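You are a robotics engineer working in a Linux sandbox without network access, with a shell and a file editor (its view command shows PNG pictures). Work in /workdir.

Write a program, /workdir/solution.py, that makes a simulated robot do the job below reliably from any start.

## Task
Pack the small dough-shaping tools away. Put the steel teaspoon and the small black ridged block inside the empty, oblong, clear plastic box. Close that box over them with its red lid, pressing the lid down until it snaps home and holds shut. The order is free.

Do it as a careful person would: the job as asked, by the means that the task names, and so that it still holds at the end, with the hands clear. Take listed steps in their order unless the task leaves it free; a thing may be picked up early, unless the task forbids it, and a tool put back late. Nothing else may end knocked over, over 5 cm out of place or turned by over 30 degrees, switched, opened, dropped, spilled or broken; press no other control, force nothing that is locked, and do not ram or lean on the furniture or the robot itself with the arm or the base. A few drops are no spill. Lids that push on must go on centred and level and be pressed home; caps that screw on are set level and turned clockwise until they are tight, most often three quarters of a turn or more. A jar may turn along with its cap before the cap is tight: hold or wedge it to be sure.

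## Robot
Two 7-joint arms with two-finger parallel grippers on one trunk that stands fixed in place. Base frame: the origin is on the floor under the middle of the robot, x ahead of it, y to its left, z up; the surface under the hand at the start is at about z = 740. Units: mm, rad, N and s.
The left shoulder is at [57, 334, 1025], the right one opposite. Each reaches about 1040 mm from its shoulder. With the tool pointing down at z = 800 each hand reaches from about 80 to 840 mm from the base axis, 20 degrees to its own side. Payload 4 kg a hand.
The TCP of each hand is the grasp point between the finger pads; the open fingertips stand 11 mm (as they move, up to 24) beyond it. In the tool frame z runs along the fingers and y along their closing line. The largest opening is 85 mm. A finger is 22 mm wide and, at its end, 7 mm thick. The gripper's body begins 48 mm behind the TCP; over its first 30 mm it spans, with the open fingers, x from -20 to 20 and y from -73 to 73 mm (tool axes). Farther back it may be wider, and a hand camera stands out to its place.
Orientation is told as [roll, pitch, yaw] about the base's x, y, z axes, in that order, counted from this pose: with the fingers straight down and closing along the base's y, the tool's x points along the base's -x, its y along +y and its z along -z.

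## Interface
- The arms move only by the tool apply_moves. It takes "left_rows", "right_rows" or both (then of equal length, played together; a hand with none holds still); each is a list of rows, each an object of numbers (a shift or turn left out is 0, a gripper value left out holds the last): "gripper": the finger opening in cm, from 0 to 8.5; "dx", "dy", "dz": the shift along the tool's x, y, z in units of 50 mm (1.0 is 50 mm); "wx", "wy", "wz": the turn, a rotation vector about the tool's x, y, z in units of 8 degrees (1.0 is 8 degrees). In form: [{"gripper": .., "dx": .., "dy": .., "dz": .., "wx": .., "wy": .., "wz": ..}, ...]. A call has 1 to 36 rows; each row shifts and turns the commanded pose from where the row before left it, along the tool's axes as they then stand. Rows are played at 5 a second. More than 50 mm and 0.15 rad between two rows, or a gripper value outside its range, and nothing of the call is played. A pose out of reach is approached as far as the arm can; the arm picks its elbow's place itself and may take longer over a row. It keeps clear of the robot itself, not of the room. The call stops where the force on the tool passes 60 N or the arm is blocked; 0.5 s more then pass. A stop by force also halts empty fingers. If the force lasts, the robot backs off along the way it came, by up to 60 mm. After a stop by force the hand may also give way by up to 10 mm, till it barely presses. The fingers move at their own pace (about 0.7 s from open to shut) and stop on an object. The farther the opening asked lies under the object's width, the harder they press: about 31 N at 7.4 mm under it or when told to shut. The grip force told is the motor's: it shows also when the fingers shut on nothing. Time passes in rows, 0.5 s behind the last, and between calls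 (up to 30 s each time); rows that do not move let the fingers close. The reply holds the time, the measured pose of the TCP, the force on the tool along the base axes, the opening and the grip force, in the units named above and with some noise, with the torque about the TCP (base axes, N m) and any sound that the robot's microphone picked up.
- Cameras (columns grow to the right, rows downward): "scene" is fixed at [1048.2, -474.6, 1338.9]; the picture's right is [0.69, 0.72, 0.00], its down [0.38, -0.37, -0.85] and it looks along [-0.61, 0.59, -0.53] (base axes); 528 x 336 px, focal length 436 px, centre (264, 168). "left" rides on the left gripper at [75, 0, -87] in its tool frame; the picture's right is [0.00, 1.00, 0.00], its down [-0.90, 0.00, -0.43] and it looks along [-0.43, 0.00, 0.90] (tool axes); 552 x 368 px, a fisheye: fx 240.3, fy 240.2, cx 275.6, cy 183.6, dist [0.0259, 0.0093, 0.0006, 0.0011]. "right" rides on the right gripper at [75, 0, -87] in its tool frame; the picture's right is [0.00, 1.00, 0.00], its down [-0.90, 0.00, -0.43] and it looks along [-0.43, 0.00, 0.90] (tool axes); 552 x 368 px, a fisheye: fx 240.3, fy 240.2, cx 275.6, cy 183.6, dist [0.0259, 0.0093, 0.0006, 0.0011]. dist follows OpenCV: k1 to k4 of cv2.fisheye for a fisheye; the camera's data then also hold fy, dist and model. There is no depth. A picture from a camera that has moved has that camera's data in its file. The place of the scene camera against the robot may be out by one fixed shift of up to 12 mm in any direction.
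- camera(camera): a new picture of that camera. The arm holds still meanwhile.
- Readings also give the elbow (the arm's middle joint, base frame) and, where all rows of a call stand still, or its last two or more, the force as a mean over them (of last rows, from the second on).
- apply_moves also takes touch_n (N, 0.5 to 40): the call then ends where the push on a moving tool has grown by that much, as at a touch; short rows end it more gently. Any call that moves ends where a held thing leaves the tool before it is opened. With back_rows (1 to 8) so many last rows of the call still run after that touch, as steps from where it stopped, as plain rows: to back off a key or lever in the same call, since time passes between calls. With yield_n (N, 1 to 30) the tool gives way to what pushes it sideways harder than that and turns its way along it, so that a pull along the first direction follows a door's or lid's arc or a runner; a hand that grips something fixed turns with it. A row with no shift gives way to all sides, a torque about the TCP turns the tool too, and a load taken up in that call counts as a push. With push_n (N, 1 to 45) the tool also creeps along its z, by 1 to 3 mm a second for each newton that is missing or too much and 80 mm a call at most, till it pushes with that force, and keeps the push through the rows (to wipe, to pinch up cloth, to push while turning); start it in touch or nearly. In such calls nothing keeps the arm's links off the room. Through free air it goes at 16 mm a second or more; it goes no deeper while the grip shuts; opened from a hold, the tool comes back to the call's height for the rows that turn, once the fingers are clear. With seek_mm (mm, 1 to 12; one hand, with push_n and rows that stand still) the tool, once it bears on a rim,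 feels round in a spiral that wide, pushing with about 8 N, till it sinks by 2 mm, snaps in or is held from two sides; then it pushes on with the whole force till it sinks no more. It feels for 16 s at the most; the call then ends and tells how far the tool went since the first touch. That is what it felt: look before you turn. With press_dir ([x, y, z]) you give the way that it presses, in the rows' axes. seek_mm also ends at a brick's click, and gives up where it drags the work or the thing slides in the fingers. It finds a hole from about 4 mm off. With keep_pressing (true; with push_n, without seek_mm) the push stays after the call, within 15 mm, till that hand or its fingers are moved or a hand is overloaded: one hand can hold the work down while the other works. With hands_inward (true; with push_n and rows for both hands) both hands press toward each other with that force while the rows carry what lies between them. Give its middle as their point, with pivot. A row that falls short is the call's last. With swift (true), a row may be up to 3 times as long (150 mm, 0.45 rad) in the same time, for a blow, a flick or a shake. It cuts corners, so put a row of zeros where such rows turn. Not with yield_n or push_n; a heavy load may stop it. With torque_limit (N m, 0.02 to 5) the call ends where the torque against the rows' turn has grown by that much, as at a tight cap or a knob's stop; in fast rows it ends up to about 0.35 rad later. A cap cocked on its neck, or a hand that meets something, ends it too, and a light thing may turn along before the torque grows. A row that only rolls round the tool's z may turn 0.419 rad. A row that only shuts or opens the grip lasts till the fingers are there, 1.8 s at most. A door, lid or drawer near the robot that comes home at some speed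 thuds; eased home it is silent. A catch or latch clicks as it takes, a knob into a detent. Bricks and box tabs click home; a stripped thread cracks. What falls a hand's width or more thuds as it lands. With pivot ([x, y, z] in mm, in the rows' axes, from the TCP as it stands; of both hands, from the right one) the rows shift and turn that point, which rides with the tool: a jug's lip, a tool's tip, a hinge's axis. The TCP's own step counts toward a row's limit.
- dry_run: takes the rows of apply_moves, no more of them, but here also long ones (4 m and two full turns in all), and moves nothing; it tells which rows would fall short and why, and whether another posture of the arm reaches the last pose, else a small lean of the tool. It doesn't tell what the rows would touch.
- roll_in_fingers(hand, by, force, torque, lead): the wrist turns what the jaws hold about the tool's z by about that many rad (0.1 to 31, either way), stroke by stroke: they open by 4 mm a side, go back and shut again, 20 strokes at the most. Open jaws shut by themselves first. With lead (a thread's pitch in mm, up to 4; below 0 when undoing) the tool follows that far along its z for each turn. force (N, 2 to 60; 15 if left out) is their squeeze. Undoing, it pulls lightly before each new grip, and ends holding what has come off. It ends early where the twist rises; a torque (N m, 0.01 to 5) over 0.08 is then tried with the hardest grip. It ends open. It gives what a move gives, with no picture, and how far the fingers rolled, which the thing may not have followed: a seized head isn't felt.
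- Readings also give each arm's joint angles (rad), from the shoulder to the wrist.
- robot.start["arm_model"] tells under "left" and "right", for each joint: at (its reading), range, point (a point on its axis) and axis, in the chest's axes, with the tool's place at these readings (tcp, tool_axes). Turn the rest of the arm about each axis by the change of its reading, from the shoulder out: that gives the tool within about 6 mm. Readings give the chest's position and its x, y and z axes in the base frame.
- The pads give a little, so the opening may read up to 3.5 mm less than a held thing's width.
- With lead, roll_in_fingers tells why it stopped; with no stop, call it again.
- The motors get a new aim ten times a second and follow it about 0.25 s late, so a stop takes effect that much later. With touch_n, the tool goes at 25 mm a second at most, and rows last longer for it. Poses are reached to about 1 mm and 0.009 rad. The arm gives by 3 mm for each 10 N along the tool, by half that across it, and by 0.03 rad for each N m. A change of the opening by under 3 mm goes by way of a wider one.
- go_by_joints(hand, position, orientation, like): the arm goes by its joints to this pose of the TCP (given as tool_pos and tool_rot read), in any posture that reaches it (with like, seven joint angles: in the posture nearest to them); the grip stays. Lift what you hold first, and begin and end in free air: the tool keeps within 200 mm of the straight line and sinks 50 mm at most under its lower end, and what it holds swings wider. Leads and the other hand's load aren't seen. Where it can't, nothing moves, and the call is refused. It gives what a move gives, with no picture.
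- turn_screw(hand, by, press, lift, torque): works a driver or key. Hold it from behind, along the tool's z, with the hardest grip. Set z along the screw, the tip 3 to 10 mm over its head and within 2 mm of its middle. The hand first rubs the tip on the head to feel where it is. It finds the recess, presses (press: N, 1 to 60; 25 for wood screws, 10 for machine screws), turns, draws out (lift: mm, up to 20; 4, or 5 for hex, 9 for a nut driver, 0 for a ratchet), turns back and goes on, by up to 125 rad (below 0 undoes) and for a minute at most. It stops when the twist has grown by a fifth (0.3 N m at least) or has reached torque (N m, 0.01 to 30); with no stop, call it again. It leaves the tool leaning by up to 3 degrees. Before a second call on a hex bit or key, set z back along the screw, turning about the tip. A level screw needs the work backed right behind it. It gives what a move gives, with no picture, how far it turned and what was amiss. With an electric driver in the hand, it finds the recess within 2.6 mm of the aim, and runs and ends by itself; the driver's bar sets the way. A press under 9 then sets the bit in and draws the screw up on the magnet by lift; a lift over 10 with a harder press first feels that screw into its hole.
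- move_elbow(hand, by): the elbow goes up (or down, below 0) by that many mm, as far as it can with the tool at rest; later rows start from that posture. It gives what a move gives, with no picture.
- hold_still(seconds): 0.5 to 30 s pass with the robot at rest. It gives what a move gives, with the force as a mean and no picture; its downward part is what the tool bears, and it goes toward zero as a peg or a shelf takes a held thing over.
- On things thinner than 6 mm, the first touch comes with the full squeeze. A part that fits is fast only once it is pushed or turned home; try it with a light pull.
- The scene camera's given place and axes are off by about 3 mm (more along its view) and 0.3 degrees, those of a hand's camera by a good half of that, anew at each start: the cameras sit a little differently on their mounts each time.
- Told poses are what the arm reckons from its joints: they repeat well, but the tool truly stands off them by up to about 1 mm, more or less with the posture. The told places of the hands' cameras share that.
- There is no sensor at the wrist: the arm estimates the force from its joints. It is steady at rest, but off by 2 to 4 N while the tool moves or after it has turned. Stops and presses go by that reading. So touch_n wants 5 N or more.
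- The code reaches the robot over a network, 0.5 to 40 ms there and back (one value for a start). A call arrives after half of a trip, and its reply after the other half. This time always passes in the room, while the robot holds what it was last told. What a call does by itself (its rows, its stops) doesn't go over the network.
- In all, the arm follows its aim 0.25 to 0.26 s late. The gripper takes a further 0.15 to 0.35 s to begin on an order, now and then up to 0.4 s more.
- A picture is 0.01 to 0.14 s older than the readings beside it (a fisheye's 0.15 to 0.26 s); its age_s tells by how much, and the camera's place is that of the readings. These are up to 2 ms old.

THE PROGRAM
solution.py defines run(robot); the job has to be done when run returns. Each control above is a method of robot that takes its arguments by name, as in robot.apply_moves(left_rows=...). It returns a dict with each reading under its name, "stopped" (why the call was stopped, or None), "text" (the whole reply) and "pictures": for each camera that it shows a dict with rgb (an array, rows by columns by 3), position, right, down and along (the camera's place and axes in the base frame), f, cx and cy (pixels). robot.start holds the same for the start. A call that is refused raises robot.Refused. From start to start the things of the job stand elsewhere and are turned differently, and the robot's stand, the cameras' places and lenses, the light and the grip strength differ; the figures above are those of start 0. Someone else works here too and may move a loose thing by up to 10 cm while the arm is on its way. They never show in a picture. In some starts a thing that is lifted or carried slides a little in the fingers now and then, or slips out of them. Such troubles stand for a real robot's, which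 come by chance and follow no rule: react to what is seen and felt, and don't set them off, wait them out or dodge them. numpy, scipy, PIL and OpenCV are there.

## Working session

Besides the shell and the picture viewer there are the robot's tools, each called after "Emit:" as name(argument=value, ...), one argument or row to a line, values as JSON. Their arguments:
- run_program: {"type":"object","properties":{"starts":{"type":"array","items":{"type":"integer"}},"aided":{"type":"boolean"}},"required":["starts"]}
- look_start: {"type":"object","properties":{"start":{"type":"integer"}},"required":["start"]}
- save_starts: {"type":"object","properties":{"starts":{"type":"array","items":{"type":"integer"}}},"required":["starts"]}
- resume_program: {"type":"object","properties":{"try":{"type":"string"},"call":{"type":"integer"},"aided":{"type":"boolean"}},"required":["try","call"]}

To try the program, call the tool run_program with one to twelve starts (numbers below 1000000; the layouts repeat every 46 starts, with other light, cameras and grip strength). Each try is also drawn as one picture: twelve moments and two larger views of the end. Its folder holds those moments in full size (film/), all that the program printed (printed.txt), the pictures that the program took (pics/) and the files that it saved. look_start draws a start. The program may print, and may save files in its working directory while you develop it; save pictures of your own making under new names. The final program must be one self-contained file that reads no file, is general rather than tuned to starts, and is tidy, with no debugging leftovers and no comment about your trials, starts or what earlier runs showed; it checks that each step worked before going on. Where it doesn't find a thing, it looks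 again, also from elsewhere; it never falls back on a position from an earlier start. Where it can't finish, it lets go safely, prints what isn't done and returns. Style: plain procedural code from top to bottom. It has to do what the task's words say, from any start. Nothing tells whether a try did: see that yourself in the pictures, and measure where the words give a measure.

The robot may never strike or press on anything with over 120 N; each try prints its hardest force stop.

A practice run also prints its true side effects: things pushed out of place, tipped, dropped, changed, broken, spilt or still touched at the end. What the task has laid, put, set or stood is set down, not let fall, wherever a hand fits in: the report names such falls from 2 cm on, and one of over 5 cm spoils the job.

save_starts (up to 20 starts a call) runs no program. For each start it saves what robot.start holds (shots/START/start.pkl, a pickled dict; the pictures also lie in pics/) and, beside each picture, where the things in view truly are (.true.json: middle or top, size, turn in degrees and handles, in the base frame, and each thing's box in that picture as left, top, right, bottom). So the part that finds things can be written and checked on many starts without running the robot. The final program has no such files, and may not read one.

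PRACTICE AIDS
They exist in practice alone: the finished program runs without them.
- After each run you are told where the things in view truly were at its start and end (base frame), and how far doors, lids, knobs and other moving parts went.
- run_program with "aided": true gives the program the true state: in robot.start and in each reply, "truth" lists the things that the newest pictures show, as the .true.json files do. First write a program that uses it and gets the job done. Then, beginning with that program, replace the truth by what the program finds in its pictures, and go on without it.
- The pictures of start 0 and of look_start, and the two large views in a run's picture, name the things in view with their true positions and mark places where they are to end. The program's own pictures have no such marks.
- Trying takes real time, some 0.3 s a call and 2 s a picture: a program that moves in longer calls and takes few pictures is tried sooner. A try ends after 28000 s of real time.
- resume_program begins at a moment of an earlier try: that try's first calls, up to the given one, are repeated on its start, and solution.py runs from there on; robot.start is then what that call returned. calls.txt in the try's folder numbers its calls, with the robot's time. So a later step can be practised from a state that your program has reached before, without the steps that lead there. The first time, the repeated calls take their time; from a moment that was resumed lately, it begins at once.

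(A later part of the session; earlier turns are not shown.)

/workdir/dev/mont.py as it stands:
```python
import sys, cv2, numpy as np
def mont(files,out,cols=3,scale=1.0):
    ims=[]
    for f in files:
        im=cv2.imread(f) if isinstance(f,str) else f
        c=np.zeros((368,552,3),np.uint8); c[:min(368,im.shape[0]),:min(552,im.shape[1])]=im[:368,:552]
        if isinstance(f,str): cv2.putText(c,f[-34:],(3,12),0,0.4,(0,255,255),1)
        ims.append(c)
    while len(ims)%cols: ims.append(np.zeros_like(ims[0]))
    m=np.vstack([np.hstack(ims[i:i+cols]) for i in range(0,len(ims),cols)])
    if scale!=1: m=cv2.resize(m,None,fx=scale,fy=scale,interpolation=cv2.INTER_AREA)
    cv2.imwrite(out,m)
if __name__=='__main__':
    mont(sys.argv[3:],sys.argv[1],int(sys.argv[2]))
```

View /workdir/dev/m1.png

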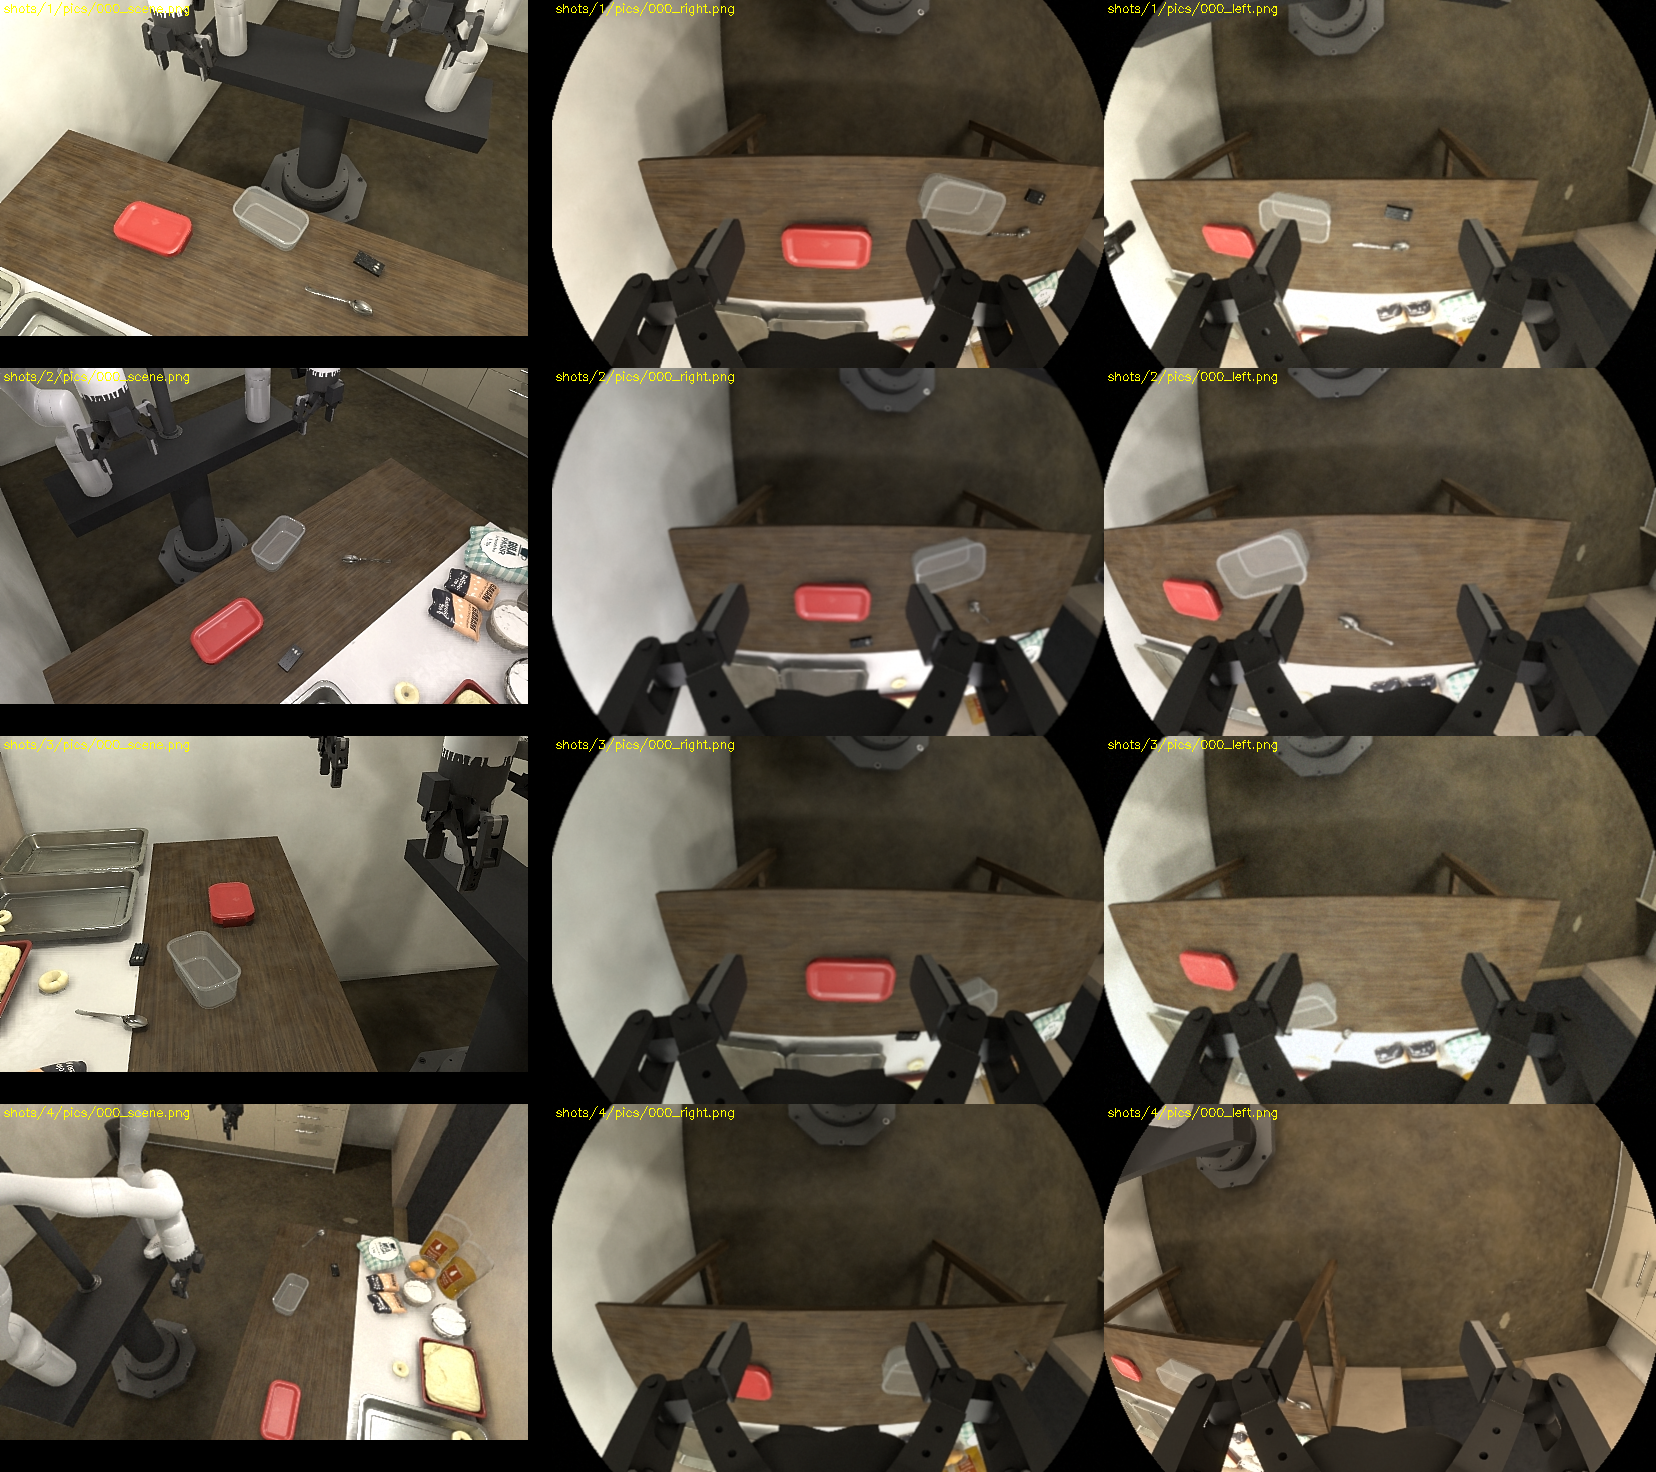

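View /workdir/dev/m2.png

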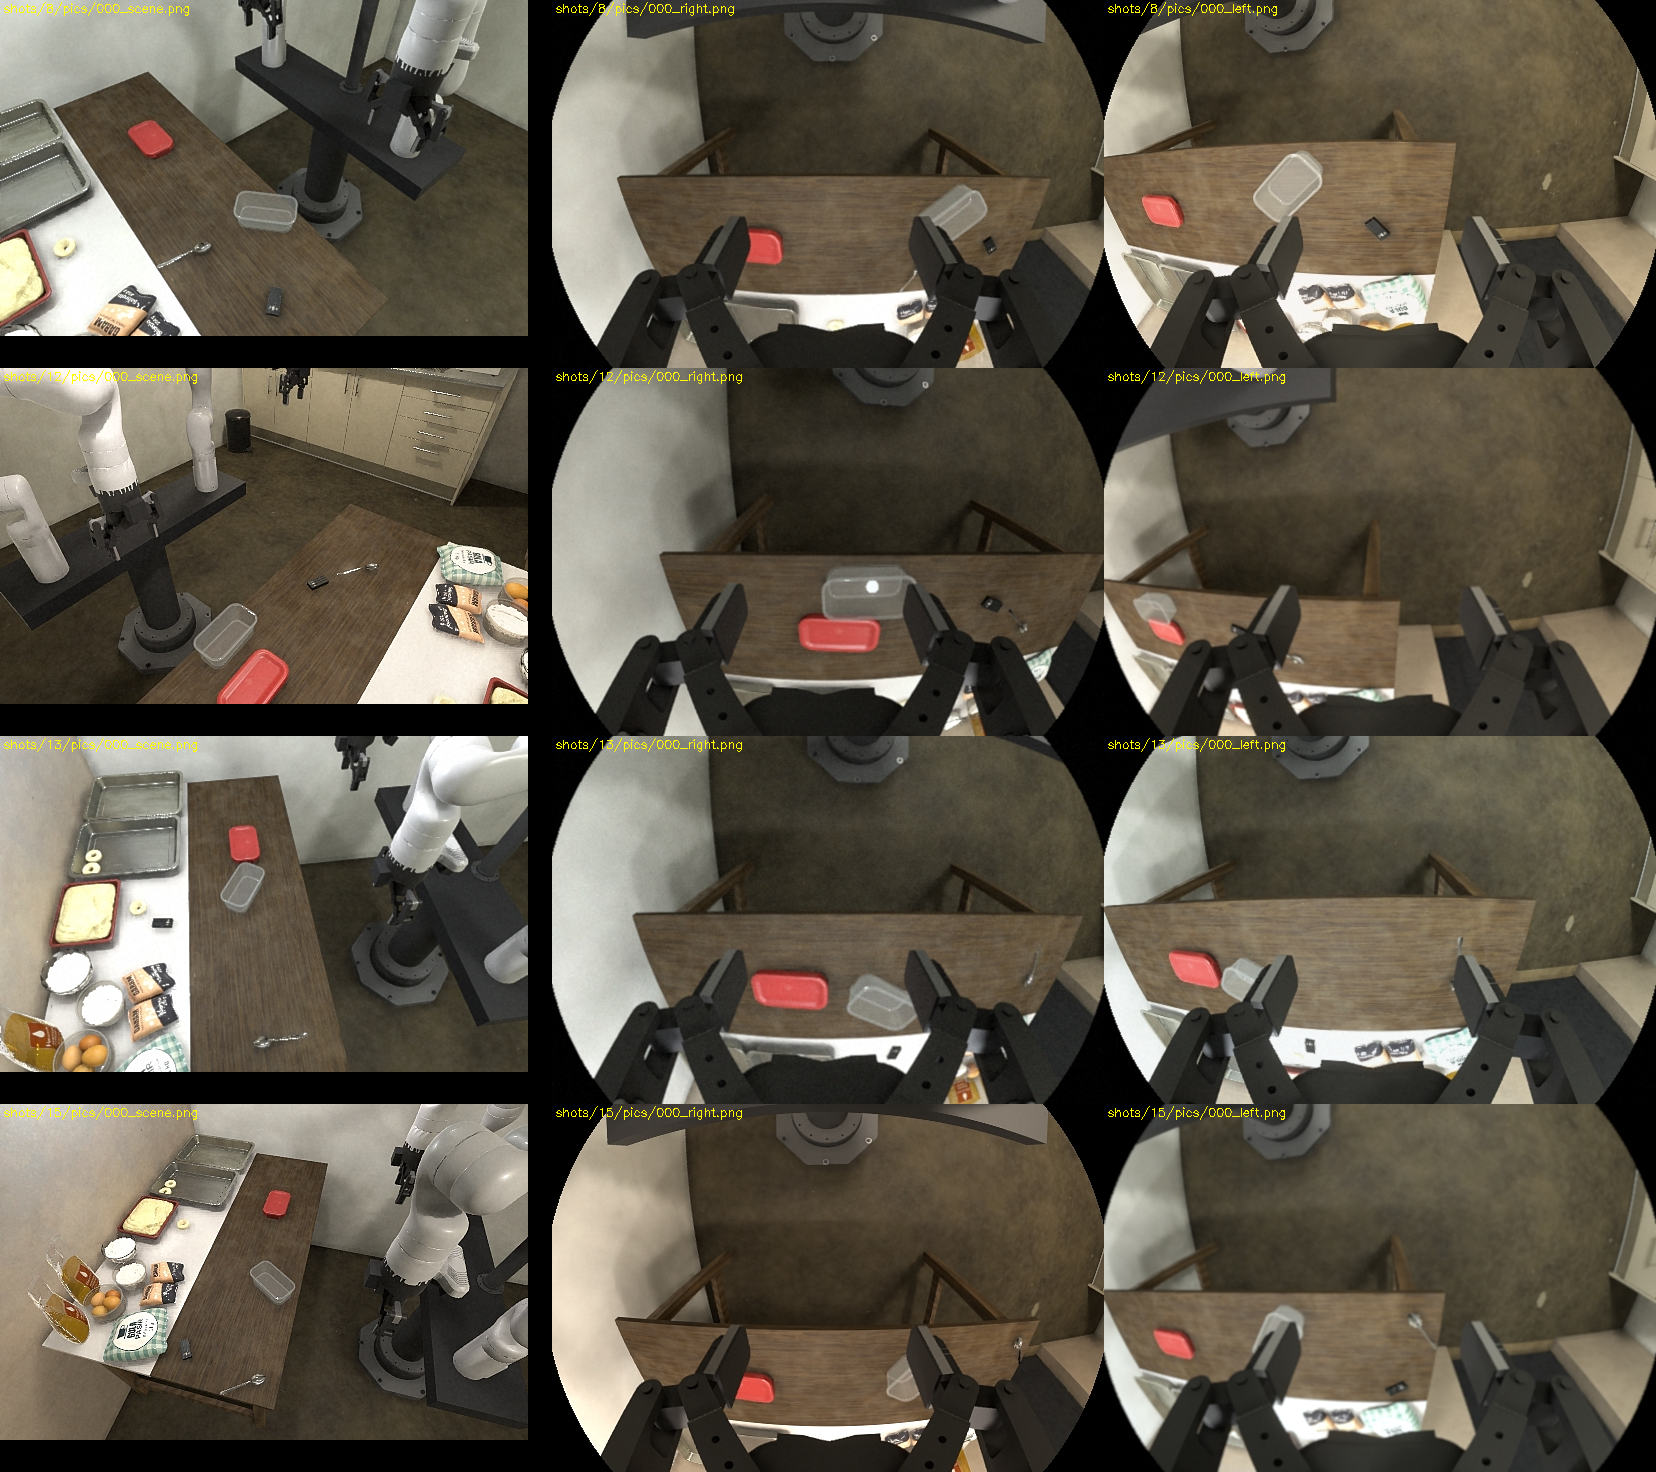

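```bash
cd /workdir; cat > dev/base.py <<'E'
import numpy as np, cv2, pickle
from scipy.spatial.transform import Rotation as Rot

R0 = np.diag([-1.0, 1.0, -1.0])
S = {}

def rot(yaw=0.0, pitch=0.0, roll=0.0):
    return Rot.from_euler('xyz', [roll, pitch, yaw]).as_matrix() @ R0

def pose(hand):
    r = S['r']
    a = r[hand + '_tool_rot']
    return np.array(r[hand + '_tool_pos'], float), rot(a[2], a[1], a[0])

def rows_to(p0, Ra, p1, Rb, step=45.0, turn=0.14, grip=None):
    rv = Rot.from_matrix(Ra.T @ Rb).as_rotvec()
    n = int(max(1, np.ceil(np.linalg.norm(p1 - p0) / step), np.ceil(np.linalg.norm(rv) / turn)))
    rows = []
    for i in range(n):
        Ri = Ra @ Rot.from_rotvec(rv * i / n).as_matrix()
        d = Ri.T @ (p1 - p0) / n / 50
        w = rv / n / np.radians(8)
        row = dict(dx=d[0], dy=d[1], dz=d[2], wx=w[0], wy=w[1], wz=w[2])
        row = {k: float(v) for k, v in row.items()}
        if grip is not None: row['gripper'] = grip / 10
        rows.append(row)
    return rows

def move(hand, p1, Rb=None, step=45.0, grip=None, **kw):
    p0, Ra = pose(hand)
    if Rb is None: Rb = Ra
    rows = rows_to(p0, Ra, np.array(p1, float), Rb, step, grip=grip)
    for i in range(0, len(rows), 36):
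        S['r'] = S['robot'].apply_moves(**{hand + '_rows': rows[i:i + 36]}, **kw)
        if S['r']['stopped']: break
    p, R = pose(hand)
    print('move', hand, np.round(p1, 1), '->', p, 'ang err %.3f' % Rot.from_matrix(R.T @ Rb).magnitude(), S['r']['stopped'], S['r'][hand+'_contact_force'], S['r'][hand+'_grip_width'], list(S['r'].get('pictures', {})))
    return S['r']

def look_pose(target, dist, az, el):
    """tool pose whose camera looks at the target along azimuth az, from elevation el"""
    d = np.array([np.cos(az) * np.cos(el), np.sin(az) * np.cos(el), -np.sin(el)])
    R = rot(az, -(np.pi / 2 - el - 0.446))
    return np.array(target) - d * dist - R @ np.array([75, 0, -87.0]), R
E
cat dev/base.py > solution.py; cat >> solution.py <<'E'

def run(robot):
    S['robot'] = robot; S['r'] = robot.start
    print(robot.start.get('truth'))
    lid = np.array([680, -220, 753.])
    move('right', [680, -220, 900], rot(0)); r=robot.camera(camera='right'); print(r['text']); print(r.keys())
    move('right', [690, -220, 820], rot(0)); robot.camera(camera='right')
    move('right', [620, -220, 800], rot(0, -0.5)); robot.camera(camera='right')
    move('right', [560, -220, 775], rot(0, -0.2)); robot.camera(camera='right')
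    move('right', [680, -220, 860], rot(0));
    move('right', [680, -300, 860], rot(1.57)); robot.camera(camera='right')
    move('right', [680, -330, 780], rot(1.57)); robot.camera(camera='right')
    move('right', [680, -220, 900], rot(0));
    move('right', [680, -130, 860], rot(-1.57)); robot.camera(camera='right')
    move('right', [680, -100, 780], rot(-1.57)); robot.camera(camera='right')
    move('right', [600, -250, 1000], rot(0));
    move('left', [600, 205, 820], rot(0)); robot.camera(camera='left')
    move('left', [714, 323, 820], rot(0)); robot.camera(camera='left')
    move('left', [714, 323, 800], rot(-1.4)); robot.camera(camera='left')
    move('left', [714, 323, 900], rot(0));
    move('left', [695, 55, 900], rot(-0.57)); robot.camera(camera='left')
    move('left', [695, 55, 850], rot(1.0)); robot.camera(camera='left')
    robot.camera(camera='scene')
E
```

```text
(no output)
```

Emit:
run_program(
  starts=[0],
  aided=true,
)

```text
start 0: the program ran to its end; ended at 30 s after 31 calls; force stops 0; side effects: none; picture: runs/003_start0/film.png
truly, at the start (base frame, mm): teaspoon middle [714.0, 323.0, 747.0], turned -166.0 degrees; food box top [695.0, 55.0, 744.0], turned 147.0 degrees; small ridged block middle [591.0, 205.0, 746.0], turned 74.0 degrees; food box middle [695.0, 55.0, 770.0], turned 147.0 degrees; lid middle [680.0, -220.0, 753.0], turned -90.0 degrees
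truly, at the end (base frame, mm): teaspoon middle [714.0, 323.0, 747.0], turned -166.0 degrees; food box top [695.0, 55.0, 744.0], turned 147.0 degrees; small ridged block middle [591.0, 205.0, 746.0], turned 74.0 degrees; food box middle [695.0, 55.0, 770.0], turned 147.0 degrees; lid middle [680.0, -220.0, 753.0], turned -90.0 degrees; small piece of dough middle [1031.0, 0.0, 749.0]; salt bag middle [987.0, 245.0, 756.0], turned -62.0 degrees; salt bag middle [969.0, 342.0, 756.0], turned -80.0 degrees
[{'name': 'teaspoon', 'centre': [714.0, 323.0, 747.0], 'size': [140.0, 29.0, 14.0], 'yaw': -166.0, 'tilt': 0, 'foot_top_z': [740.0, 754.0], 'handles': [[733.0, 328.0, 747.0]]}, {'name': 'food box', 'top': [695.0, 55.0, 744.0], 'size': [130.0, 58.0], 'yaw': 147.0}, {'name': 'small ridged block', 'centre': [591.0, 205.0, 746.0], 'size': [60.0, 28.0, 13.0], 'yaw': 74.0, 'tilt': 0, 'foot_top_z': [740.0, 753.0]}, {'name': 'food box', 'centre': [695.0, 55.0, 770.0], 'size': [162.0, 90.0, 61.0], 'yaw': 147.0, 'tilt': 0, 'foot_top_z': [740.0, 801.0]}, {'name': 'lid', 'centre': [680.0, -220.0, 753.0], 'size': [170.0, 98.0, 17.0], 'yaw': -90.0, 'tilt': 3, 'foot_top_z': [740.0, 767.0]}]
move right [ 680 -220  900] -> [ 680.1 -219.3  900.5] ang err 0.004 None [0.1, -0.8, 0.9] 85.1 []
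taken
dict_keys(['stopped', 'text', 'taken', 'truth', 'pictures'])
move right [ 690 -220  820] -> [ 690.7 -219.8  820.5] ang err 0.002 None [-1.7, -1.9, 0.5] 85.1 []
move right [ 620 -220  800] -> [ 619.4 -220.2  799.5] ang err 0.007 None [-1.0, -1.7, -0.3] 85.1 []
move right [ 560 -220  775] -> [ 560.5 -220.   775.1] ang err 0.007 None [-0.4, -1.8, -0.3] 85.1 []
move right [ 680 -220  860] -> [ 680.2 -219.5  859.4] ang err 0.003 None [0.9, -0.6, 0.1] 85.1 []
move right [ 680 -300  860] -> [ 679.5 -254.3  858.5] ang err 0.910 None [-1.3, -0.2, -0.3] 85.1 []
move right [ 680 -330  780] -> [ 679.5 -254.   858.9] ang err 0.908 None [-1.7, -0.4, 0.7] 85.1 []
move right [ 680 -220  900] -> [ 679.5 -219.9  900.3] ang err 0.007 None [-0.8, -1.7, -1.5] 85.1 []
move right [ 680 -130  860] -> [ 679.9 -130.   860.3] ang err 0.004 None [2.7, -0.3, -0.2] 85.1 []
move right [ 680 -100  780] -> [680.4 -99.3 780.5] ang err 0.006 None [3.3, 0.6, 0.2] 85.1 []
move right [ 600 -250 1000] -> [ 599.6 -249.4  999.8] ang err 0.002 None [-2.0, -0.5, 0.1] 85.1 []
move left [600 205 820] -> [600.3 204.3 819.7] ang err 0.004 None [-1.9, -0.8, 2.1] 85.1 []
move left [714 323 820] -> [713.1 323.2 819.3] ang err 0.009 None [-0.9, -1.3, -0.2] 85.1 []
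move left [714 323 800] -> [714.3 323.3 813.9] ang err 0.946 None [-2.8, 1.1, -0.2] 85.1 []
move left [714 323 900] -> [714.3 322.8 900.3] ang err 0.006 None [-1.7, 0.5, 0.0] 85.1 []
move left [695  55 900] -> [693.3  55.  899.8] ang err 0.004 None [-2.2, 0.9, 0.7] 85.1 []
move left [695  55 850] -> [694.4  54.7 850.7] ang err 0.003 None [0.9, -0.7, -0.5] 85.1 []
```

```bash
cd /workdir; ls runs/003_start0 runs/003_start0/pics; cat runs/003_start0/calls.txt | head -40; python3 dev/mont.py dev/m1.png 3 $(ls runs/003_start0/pics/*right.png)
```

```text
runs/003_start0:
calls.txt
film
film.png
pics
printed.txt
solution.py

runs/003_start0/pics:
000_left.json
000_left.png
000_right.json
000_right.png
000_scene.json
000_scene.png
002_right.json
002_right.png
004_right.json
004_right.png
006_right.json
006_right.png
009_right.json
009_right.png
012_right.json
012_right.png
014_right.json
014_right.png
018_right.json
018_right.png
020_right.json
020_right.png
024_left.json
024_left.png
026_left.json
026_left.png
029_left.json
029_left.png
032_left.json
032_left.png
035_left.json
035_left.png
036_scene.json
036_scene.png
1 1.6 s apply_moves
2 1.6 s camera
3 2.5 s apply_moves
4 2.5 s camera
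5 4.5 s apply_moves
6 4.5 s camera
7 6.0 s apply_moves
8 6.0 s camera
9 7.3 s apply_moves
10 9.8 s apply_moves
11 9.8 s camera
12 10.6 s apply_moves
13 10.6 s camera
14 12.1 s apply_moves
15 15.0 s apply_moves
16 15.0 s camera
17 16.0 s apply_moves
18 16.0 s camera
19 19.0 s apply_moves
20 20.9 s apply_moves
21 20.9 s camera
22 22.2 s apply_moves
23 22.2 s camera
24 24.1 s apply_moves
25 24.1 s camera
26 25.6 s apply_moves
27 27.3 s apply_moves
28 27.3 s camera
29 30.2 s apply_moves
30 30.2 s camera
31 30.3 s camera
```

View /workdir/dev/m1.png

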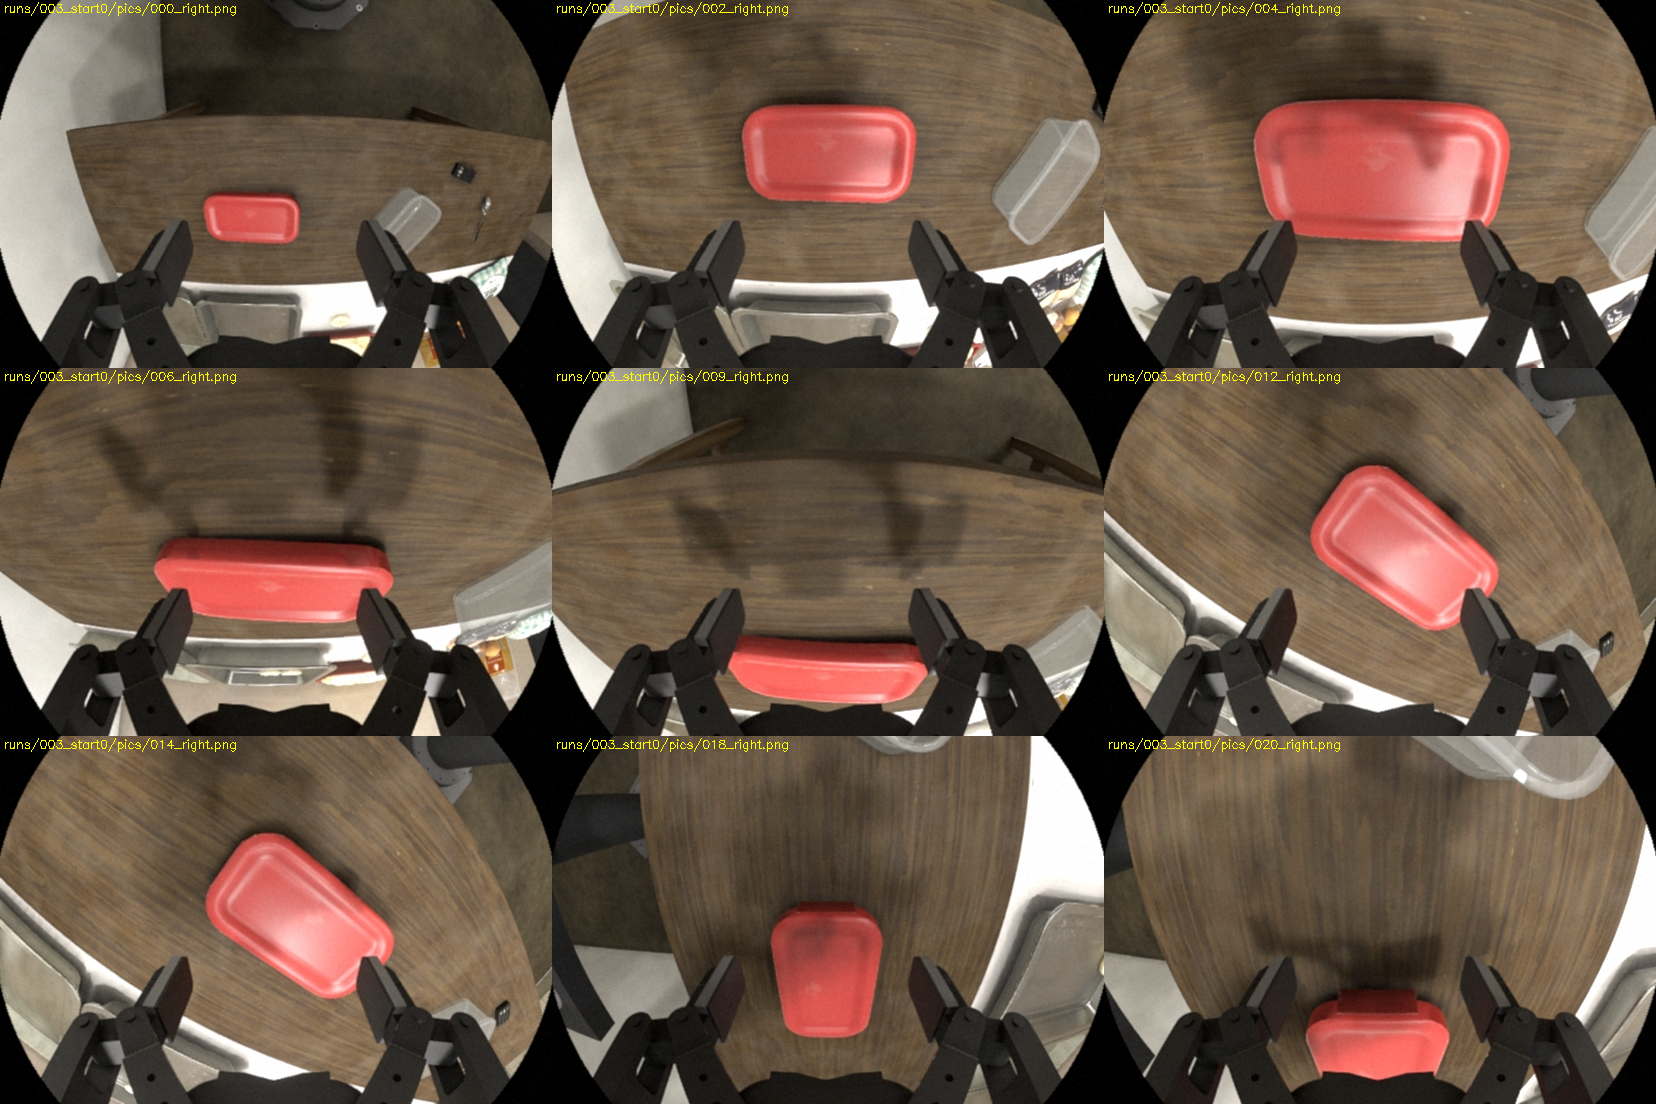

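```bash
cd /workdir; cat > dev/z.py <<'E'
import cv2, numpy as np
P='runs/003_start0/pics/'
def c(f,x0,y0,w,h,s):
    im=cv2.imread(P+f)[y0:y0+h,x0:x0+w]
    im=cv2.rotate(im,cv2.ROTATE_180)
    im=(255*(im/255.)**0.8).astype(np.uint8)
    return cv2.resize(im,None,fx=s,fy=s,interpolation=cv2.INTER_CUBIC)
a=c('006_right.png',140,150,270,120,3); b=c('009_right.png',140,240,270,120,3)
d=c('018_right.png',140,150,270,170,3); e=c('020_right.png',140,198,270,170,3)
f=c('004_right.png',140,85,270,170,3); g=c('002_right.png',140,70,270,170,3)
cv2.imwrite('dev/m1.png',np.vstack([np.hstack([a,b]),np.hstack([d,e]),np.hstack([f,g])]))
E
python3 dev/z.py;  python3 dev/mont.py dev/m2.png 3 $(ls runs/003_start0/pics/0[23]*{left,scene}.png)
```

```text
(no output)
```

View /workdir/dev/m1.png

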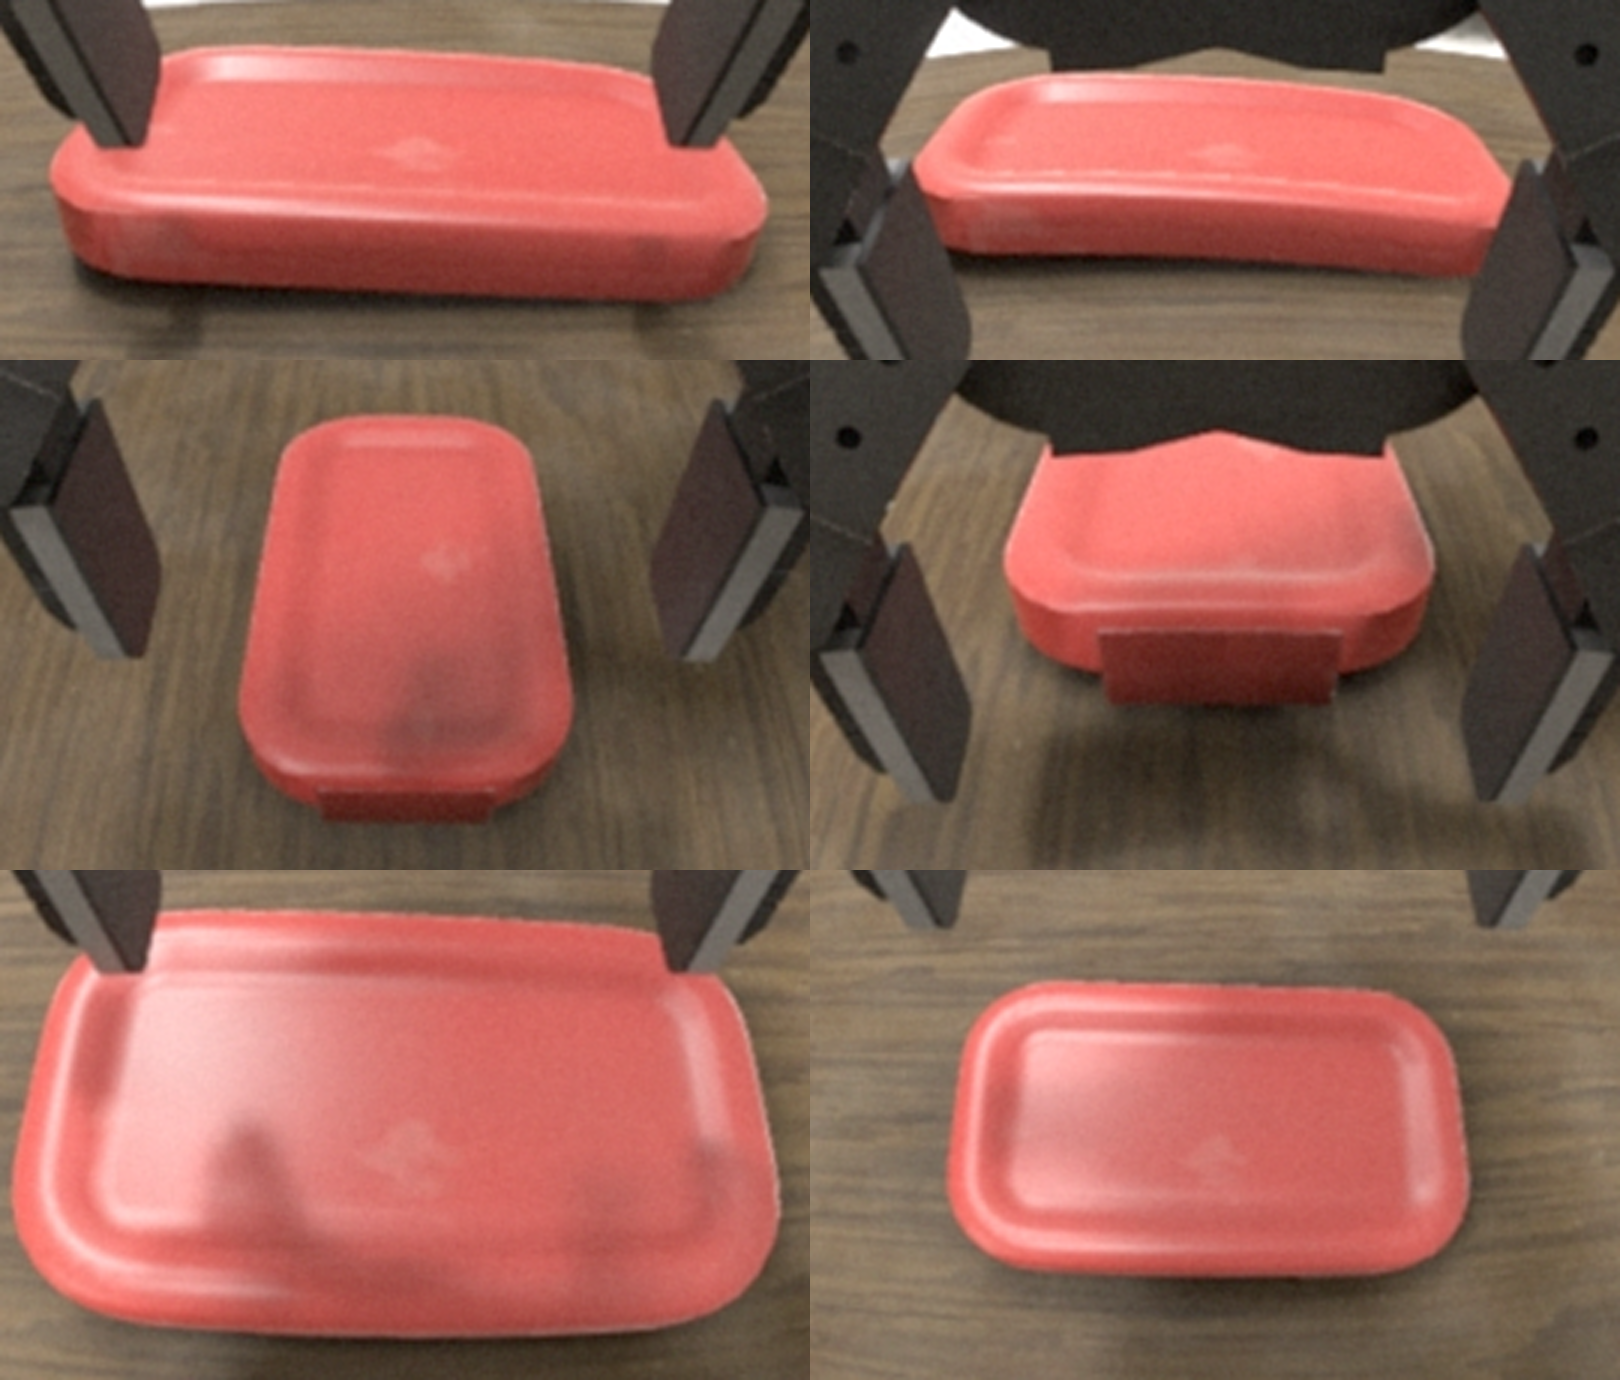

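View /workdir/dev/m2.png

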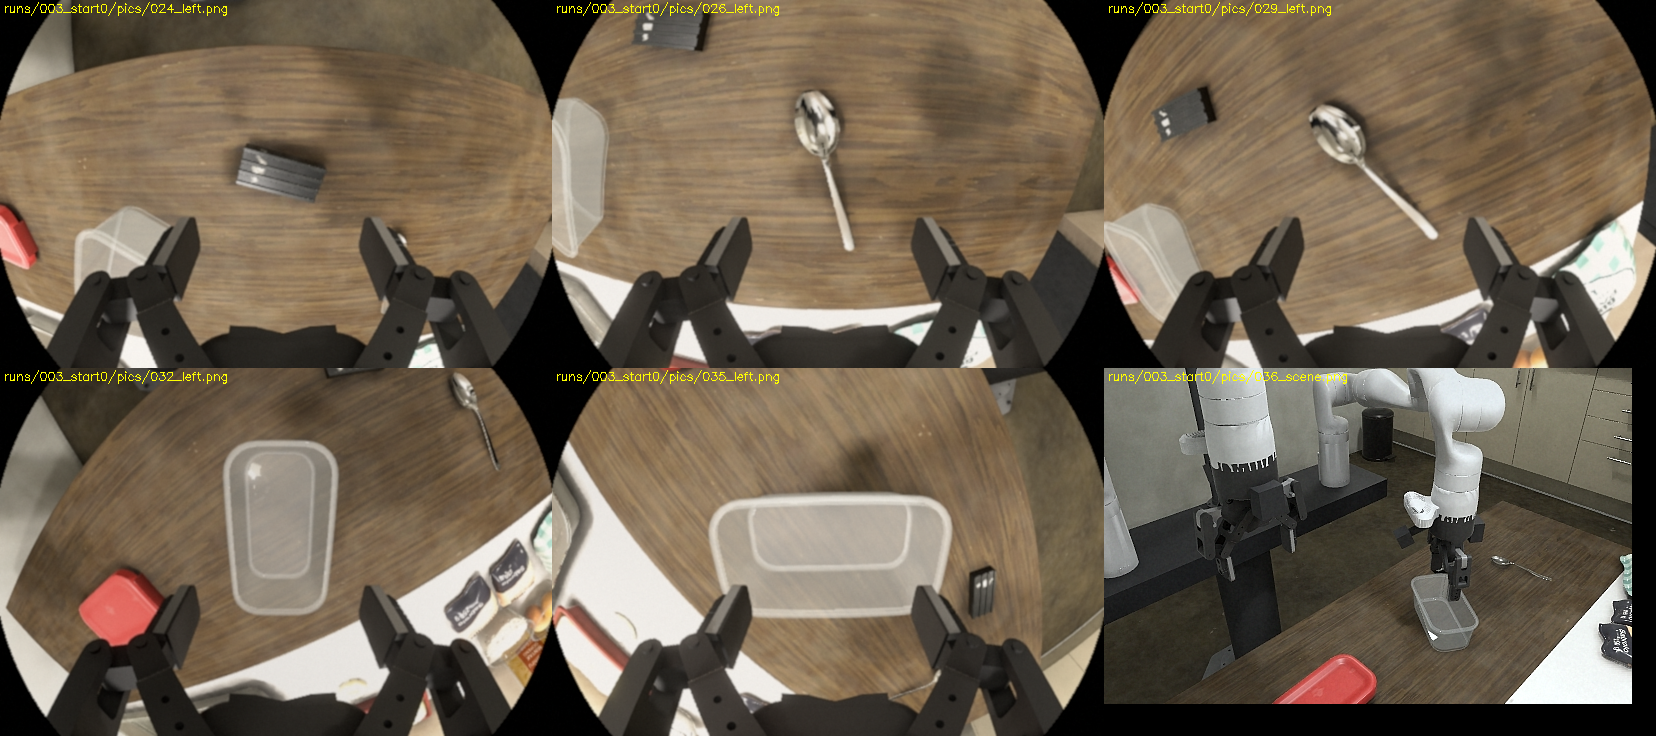

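```bash
cd /workdir; cat >> dev/base.py <<'E'

def grip(hand, mm):
    S['r'] = S['robot'].apply_moves(**{hand + '_rows': [dict(gripper=mm / 10)] + [dict()] * 3})
    print('grip', hand, mm, '->', S['r'][hand + '_grip_width'], S['r'][hand + '_grasp_force'], S['r'][hand+'_contact_force'], S['r']['stopped'])

def truth(name, cam='scene'):
    r = S['robot'].camera(camera=cam)
    for t in r['truth']:
        if t['name'] == name and 'centre' in t:
            print('   truth', name, t['centre'], t['yaw'], t['tilt'], t['foot_top_z'])
            return t
E
cat dev/base.py > solution.py; cat >> solution.py <<'E'

def run(robot):
    S['robot'] = robot; S['r'] = robot.start
    R = rot(-np.pi/2)
    move('right', [680, -220, 850], R, grip=0)
    for x,y in [(560,-220),(680,-220),(660,-220),(655,-220),(650,-220),(645,-220),(640,-220),(635,-220),(630,-220),(680,-270),(680,-170)]:
        move('right', [x, y, 795], R)
        move('right', [x, y, 750], R, step=2, touch_n=5)
        r=robot.hold_still(seconds=0.5); S['r']=r
        print('   AT',x,y,r['right_tool_pos'], r['right_contact_force'])
        move('right', [x, y, 795], R)
    print(r['text'])
    truth('lid')
E
```

```text
(no output)
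```

Emit:
run_program(
  starts=[0],
  aided=true,
)

```text
start 0: the program ran to its end; ended at 57 s after 46 calls; force stops 0; side effects: none; picture: runs/004_start0/film.png
truly, at the start (base frame, mm): teaspoon middle [714.0, 323.0, 747.0], turned -166.0 degrees; food box top [695.0, 55.0, 744.0], turned 147.0 degrees; small ridged block middle [591.0, 205.0, 746.0], turned 74.0 degrees; food box middle [695.0, 55.0, 770.0], turned 147.0 degrees; lid middle [680.0, -220.0, 753.0], turned -90.0 degrees
truly, at the end (base frame, mm): teaspoon middle [714.0, 323.0, 747.0], turned -166.0 degrees; food box top [695.0, 55.0, 744.0], turned 147.0 degrees; small ridged block middle [591.0, 205.0, 746.0], turned 74.0 degrees; food box middle [695.0, 55.0, 770.0], turned 147.0 degrees; lid middle [696.0, -227.0, 753.0], turned -98.0 degrees; small piece of dough middle [1031.0, 0.0, 749.0]; steel tray middle [1075.0, -245.0, 761.0], turned -91.0 degrees
635.4, -219.8, 785.7] [0.7, -0.5, 2.3]
move right [ 635 -220  795] -> [ 634.7 -219.9  795.1] ang err 0.007 None [1.4, 0.5, -0.2] 0.0 []
move right [ 630 -220  795] -> [ 629.8 -221.3  794.5] ang err 0.005 None [1.1, 0.9, 1.1] 0.0 []
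move right [ 630 -220  750] -> [ 629.9 -219.6  779.7] ang err 0.005 stopped in row 11 (right hand): the force on the tool changed by as much as was asked; the commanded pose now lies on the row's line, as far along as the tool got [-1.5, -1.6, 2.0] 0.0 []
   AT 630 -220 [630.1, -219.6, 780.0] [-0.9, -1.8, 2.0]
move right [ 630 -220  795] -> [ 630.1 -219.9  794.4] ang err 0.010 None [0.3, -0.8, -0.6] 0.0 []
move right [ 680 -270  795] -> [ 679.5 -269.6  795.1] ang err 0.005 None [-1.1, -0.4, -1.5] 0.0 []
move right [ 680 -270  750] -> [ 680.2 -269.3  780.6] ang err 0.006 stopped in row 10 (right hand): the force on the tool changed by as much as was asked; the commanded pose now lies on the row's line, as far along as the tool got [0.0, -1.0, 0.9] 0.0 []
   AT 680 -270 [680.3, -269.2, 780.6] [0.3, -0.8, 0.7]
move right [ 680 -270  795] -> [ 679.7 -270.3  794.1] ang err 0.006 None [0.9, 0.1, 0.9] 0.0 []
move right [ 680 -170  795] -> [ 681.  -171.   795.1] ang err 0.006 None [0.9, 0.6, 0.5] 0.0 []
move right [ 680 -170  750] -> [ 680.5 -170.3  790.4] ang err 0.004 stopped in row 6 (right hand): the force on the tool changed by as much as was asked; the commanded pose now lies on the row's line, as far along as the tool got [-0.7, -0.9, 3.0] 0.0 []
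   AT 680 -170 [680.6, -170.2, 790.4] [-0.3, -1.0, 2.4]
move right [ 680 -170  795] -> [ 680.1 -170.   794.9] ang err 0.004 None [-0.6, 0.4, 0.6] 0.0 []
clock: 56.1
left_tool_pos: [467.8, 277.7, 1092.1]
left_tool_rot: [0.002, 0.0, 0.002]
left_contact_force: [-1.7, -0.6, 1.0]
left_mean force: [-1.73, -0.39, 1.07]
left_moment: [0.02, -0.1, -0.07]
left_grip_width: 85.1
left_grasp_force: 0.0
left_joint angles: [-0.625, 0.454, -1.189, 1.412, 0.421, 1.55, 2.606]
left_elbow: [200.0, 443.1, 1404.9]
right_tool_pos: [680.6, -170.2, 790.4]
right_tool_rot: [-0.001, -0.002, -1.574]
right_contact_force: [-0.3, -1.0, 2.4]
right_mean force: [-0.46, -0.97, 2.51]
right_moment: [0.25, -0.01, 0.02]
right_grip_width: 0.0
right_grasp_force: 23.8
right_joint angles: [0.133, 1.054, -0.293, 0.998, 0.283, 1.126, 1.162]
right_elbow: [423.1, -287.1, 1234.0]
chest position: [-0.2, -0.2, 1024.6]
chest axes: [[1.0, 0.0, 0.0], [0.0, 1.0, 0.0], [0.0, 0.0, 1.0]]
   truth lid [696.0, -227.0, 753.0] -98.0 3 [740.0, 767.0]
```

```bash
cd /workdir; grep AT runs/004_start0/printed.txt; grep -v AT runs/004_start0/printed.txt | head -12 | cut -c1-200
```

```text
   AT 560 -220 [559.8, -220.4, 764.5] [1.9, -0.3, 2.1]
   AT 680 -220 [680.5, -219.2, 783.4] [0.1, -0.6, 1.9]
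   AT 660 -220 [660.0, -220.7, 783.1] [-0.6, -0.4, 2.6]
   AT 655 -220 [654.7, -220.3, 783.2] [-0.2, 0.3, 1.3]
   AT 650 -220 [651.2, -220.1, 783.3] [-0.5, -0.4, 1.7]
   AT 645 -220 [645.8, -220.7, 786.3] [-0.5, -0.8, -0.1]
   AT 640 -220 [640.7, -220.0, 786.3] [-1.1, 0.1, 2.3]
   AT 635 -220 [635.4, -219.8, 785.7] [0.7, -0.5, 2.3]
   AT 630 -220 [630.1, -219.6, 780.0] [-0.9, -1.8, 2.0]
   AT 680 -270 [680.3, -269.2, 780.6] [0.3, -0.8, 0.7]
   AT 680 -170 [680.6, -170.2, 790.4] [-0.3, -1.0, 2.4]
move right [ 680 -220  850] -> [ 679.6 -219.5  850. ] ang err 0.007 None [2.1, 0.0, 1.1] 0.0 []
move right [ 560 -220  795] -> [ 561.  -221.1  795.2] ang err 0.010 None [1.1, -0.5, -0.2] 0.0 []
move right [ 560 -220  750] -> [ 559.7 -220.5  764.5] ang err 0.005 stopped in row 17 (right hand): the force on the tool changed by as much as was asked; the commanded pose now lies on the row's line
move right [ 560 -220  795] -> [ 560.  -220.3  794.5] ang err 0.005 None [2.1, 1.0, 0.1] 0.0 []
move right [ 680 -220  795] -> [ 679.3 -218.8  795. ] ang err 0.010 None [1.0, 0.4, -0.3] 0.0 []
move right [ 680 -220  750] -> [ 680.5 -219.2  783.3] ang err 0.007 stopped in row 9 (right hand): the force on the tool changed by as much as was asked; the commanded pose now lies on the row's line,
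move right [ 680 -220  795] -> [ 679.4 -219.3  794.6] ang err 0.003 None [0.5, 0.1, -0.1] 0.0 []
move right [ 660 -220  795] -> [ 660.1 -220.5  795. ] ang err 0.005 None [-0.3, 1.1, -0.1] 0.0 []
move right [ 660 -220  750] -> [ 659.9 -220.8  783. ] ang err 0.003 stopped in row 8 (right hand): the force on the tool changed by as much as was asked; the commanded pose now lies on the row's line,
move right [ 660 -220  795] -> [ 660.1 -219.6  795.3] ang err 0.003 None [-2.0, -1.9, 1.9] 0.0 []
move right [ 655 -220  795] -> [ 655.1 -219.6  794.9] ang err 0.012 None [0.8, -1.7, 0.4] 0.0 []
move right [ 655 -220  750] -> [ 654.8 -220.6  783.2] ang err 0.005 stopped in row 8 (right hand): the force on the tool changed by as much as was asked; the commanded pose now lies on the row's line,
```

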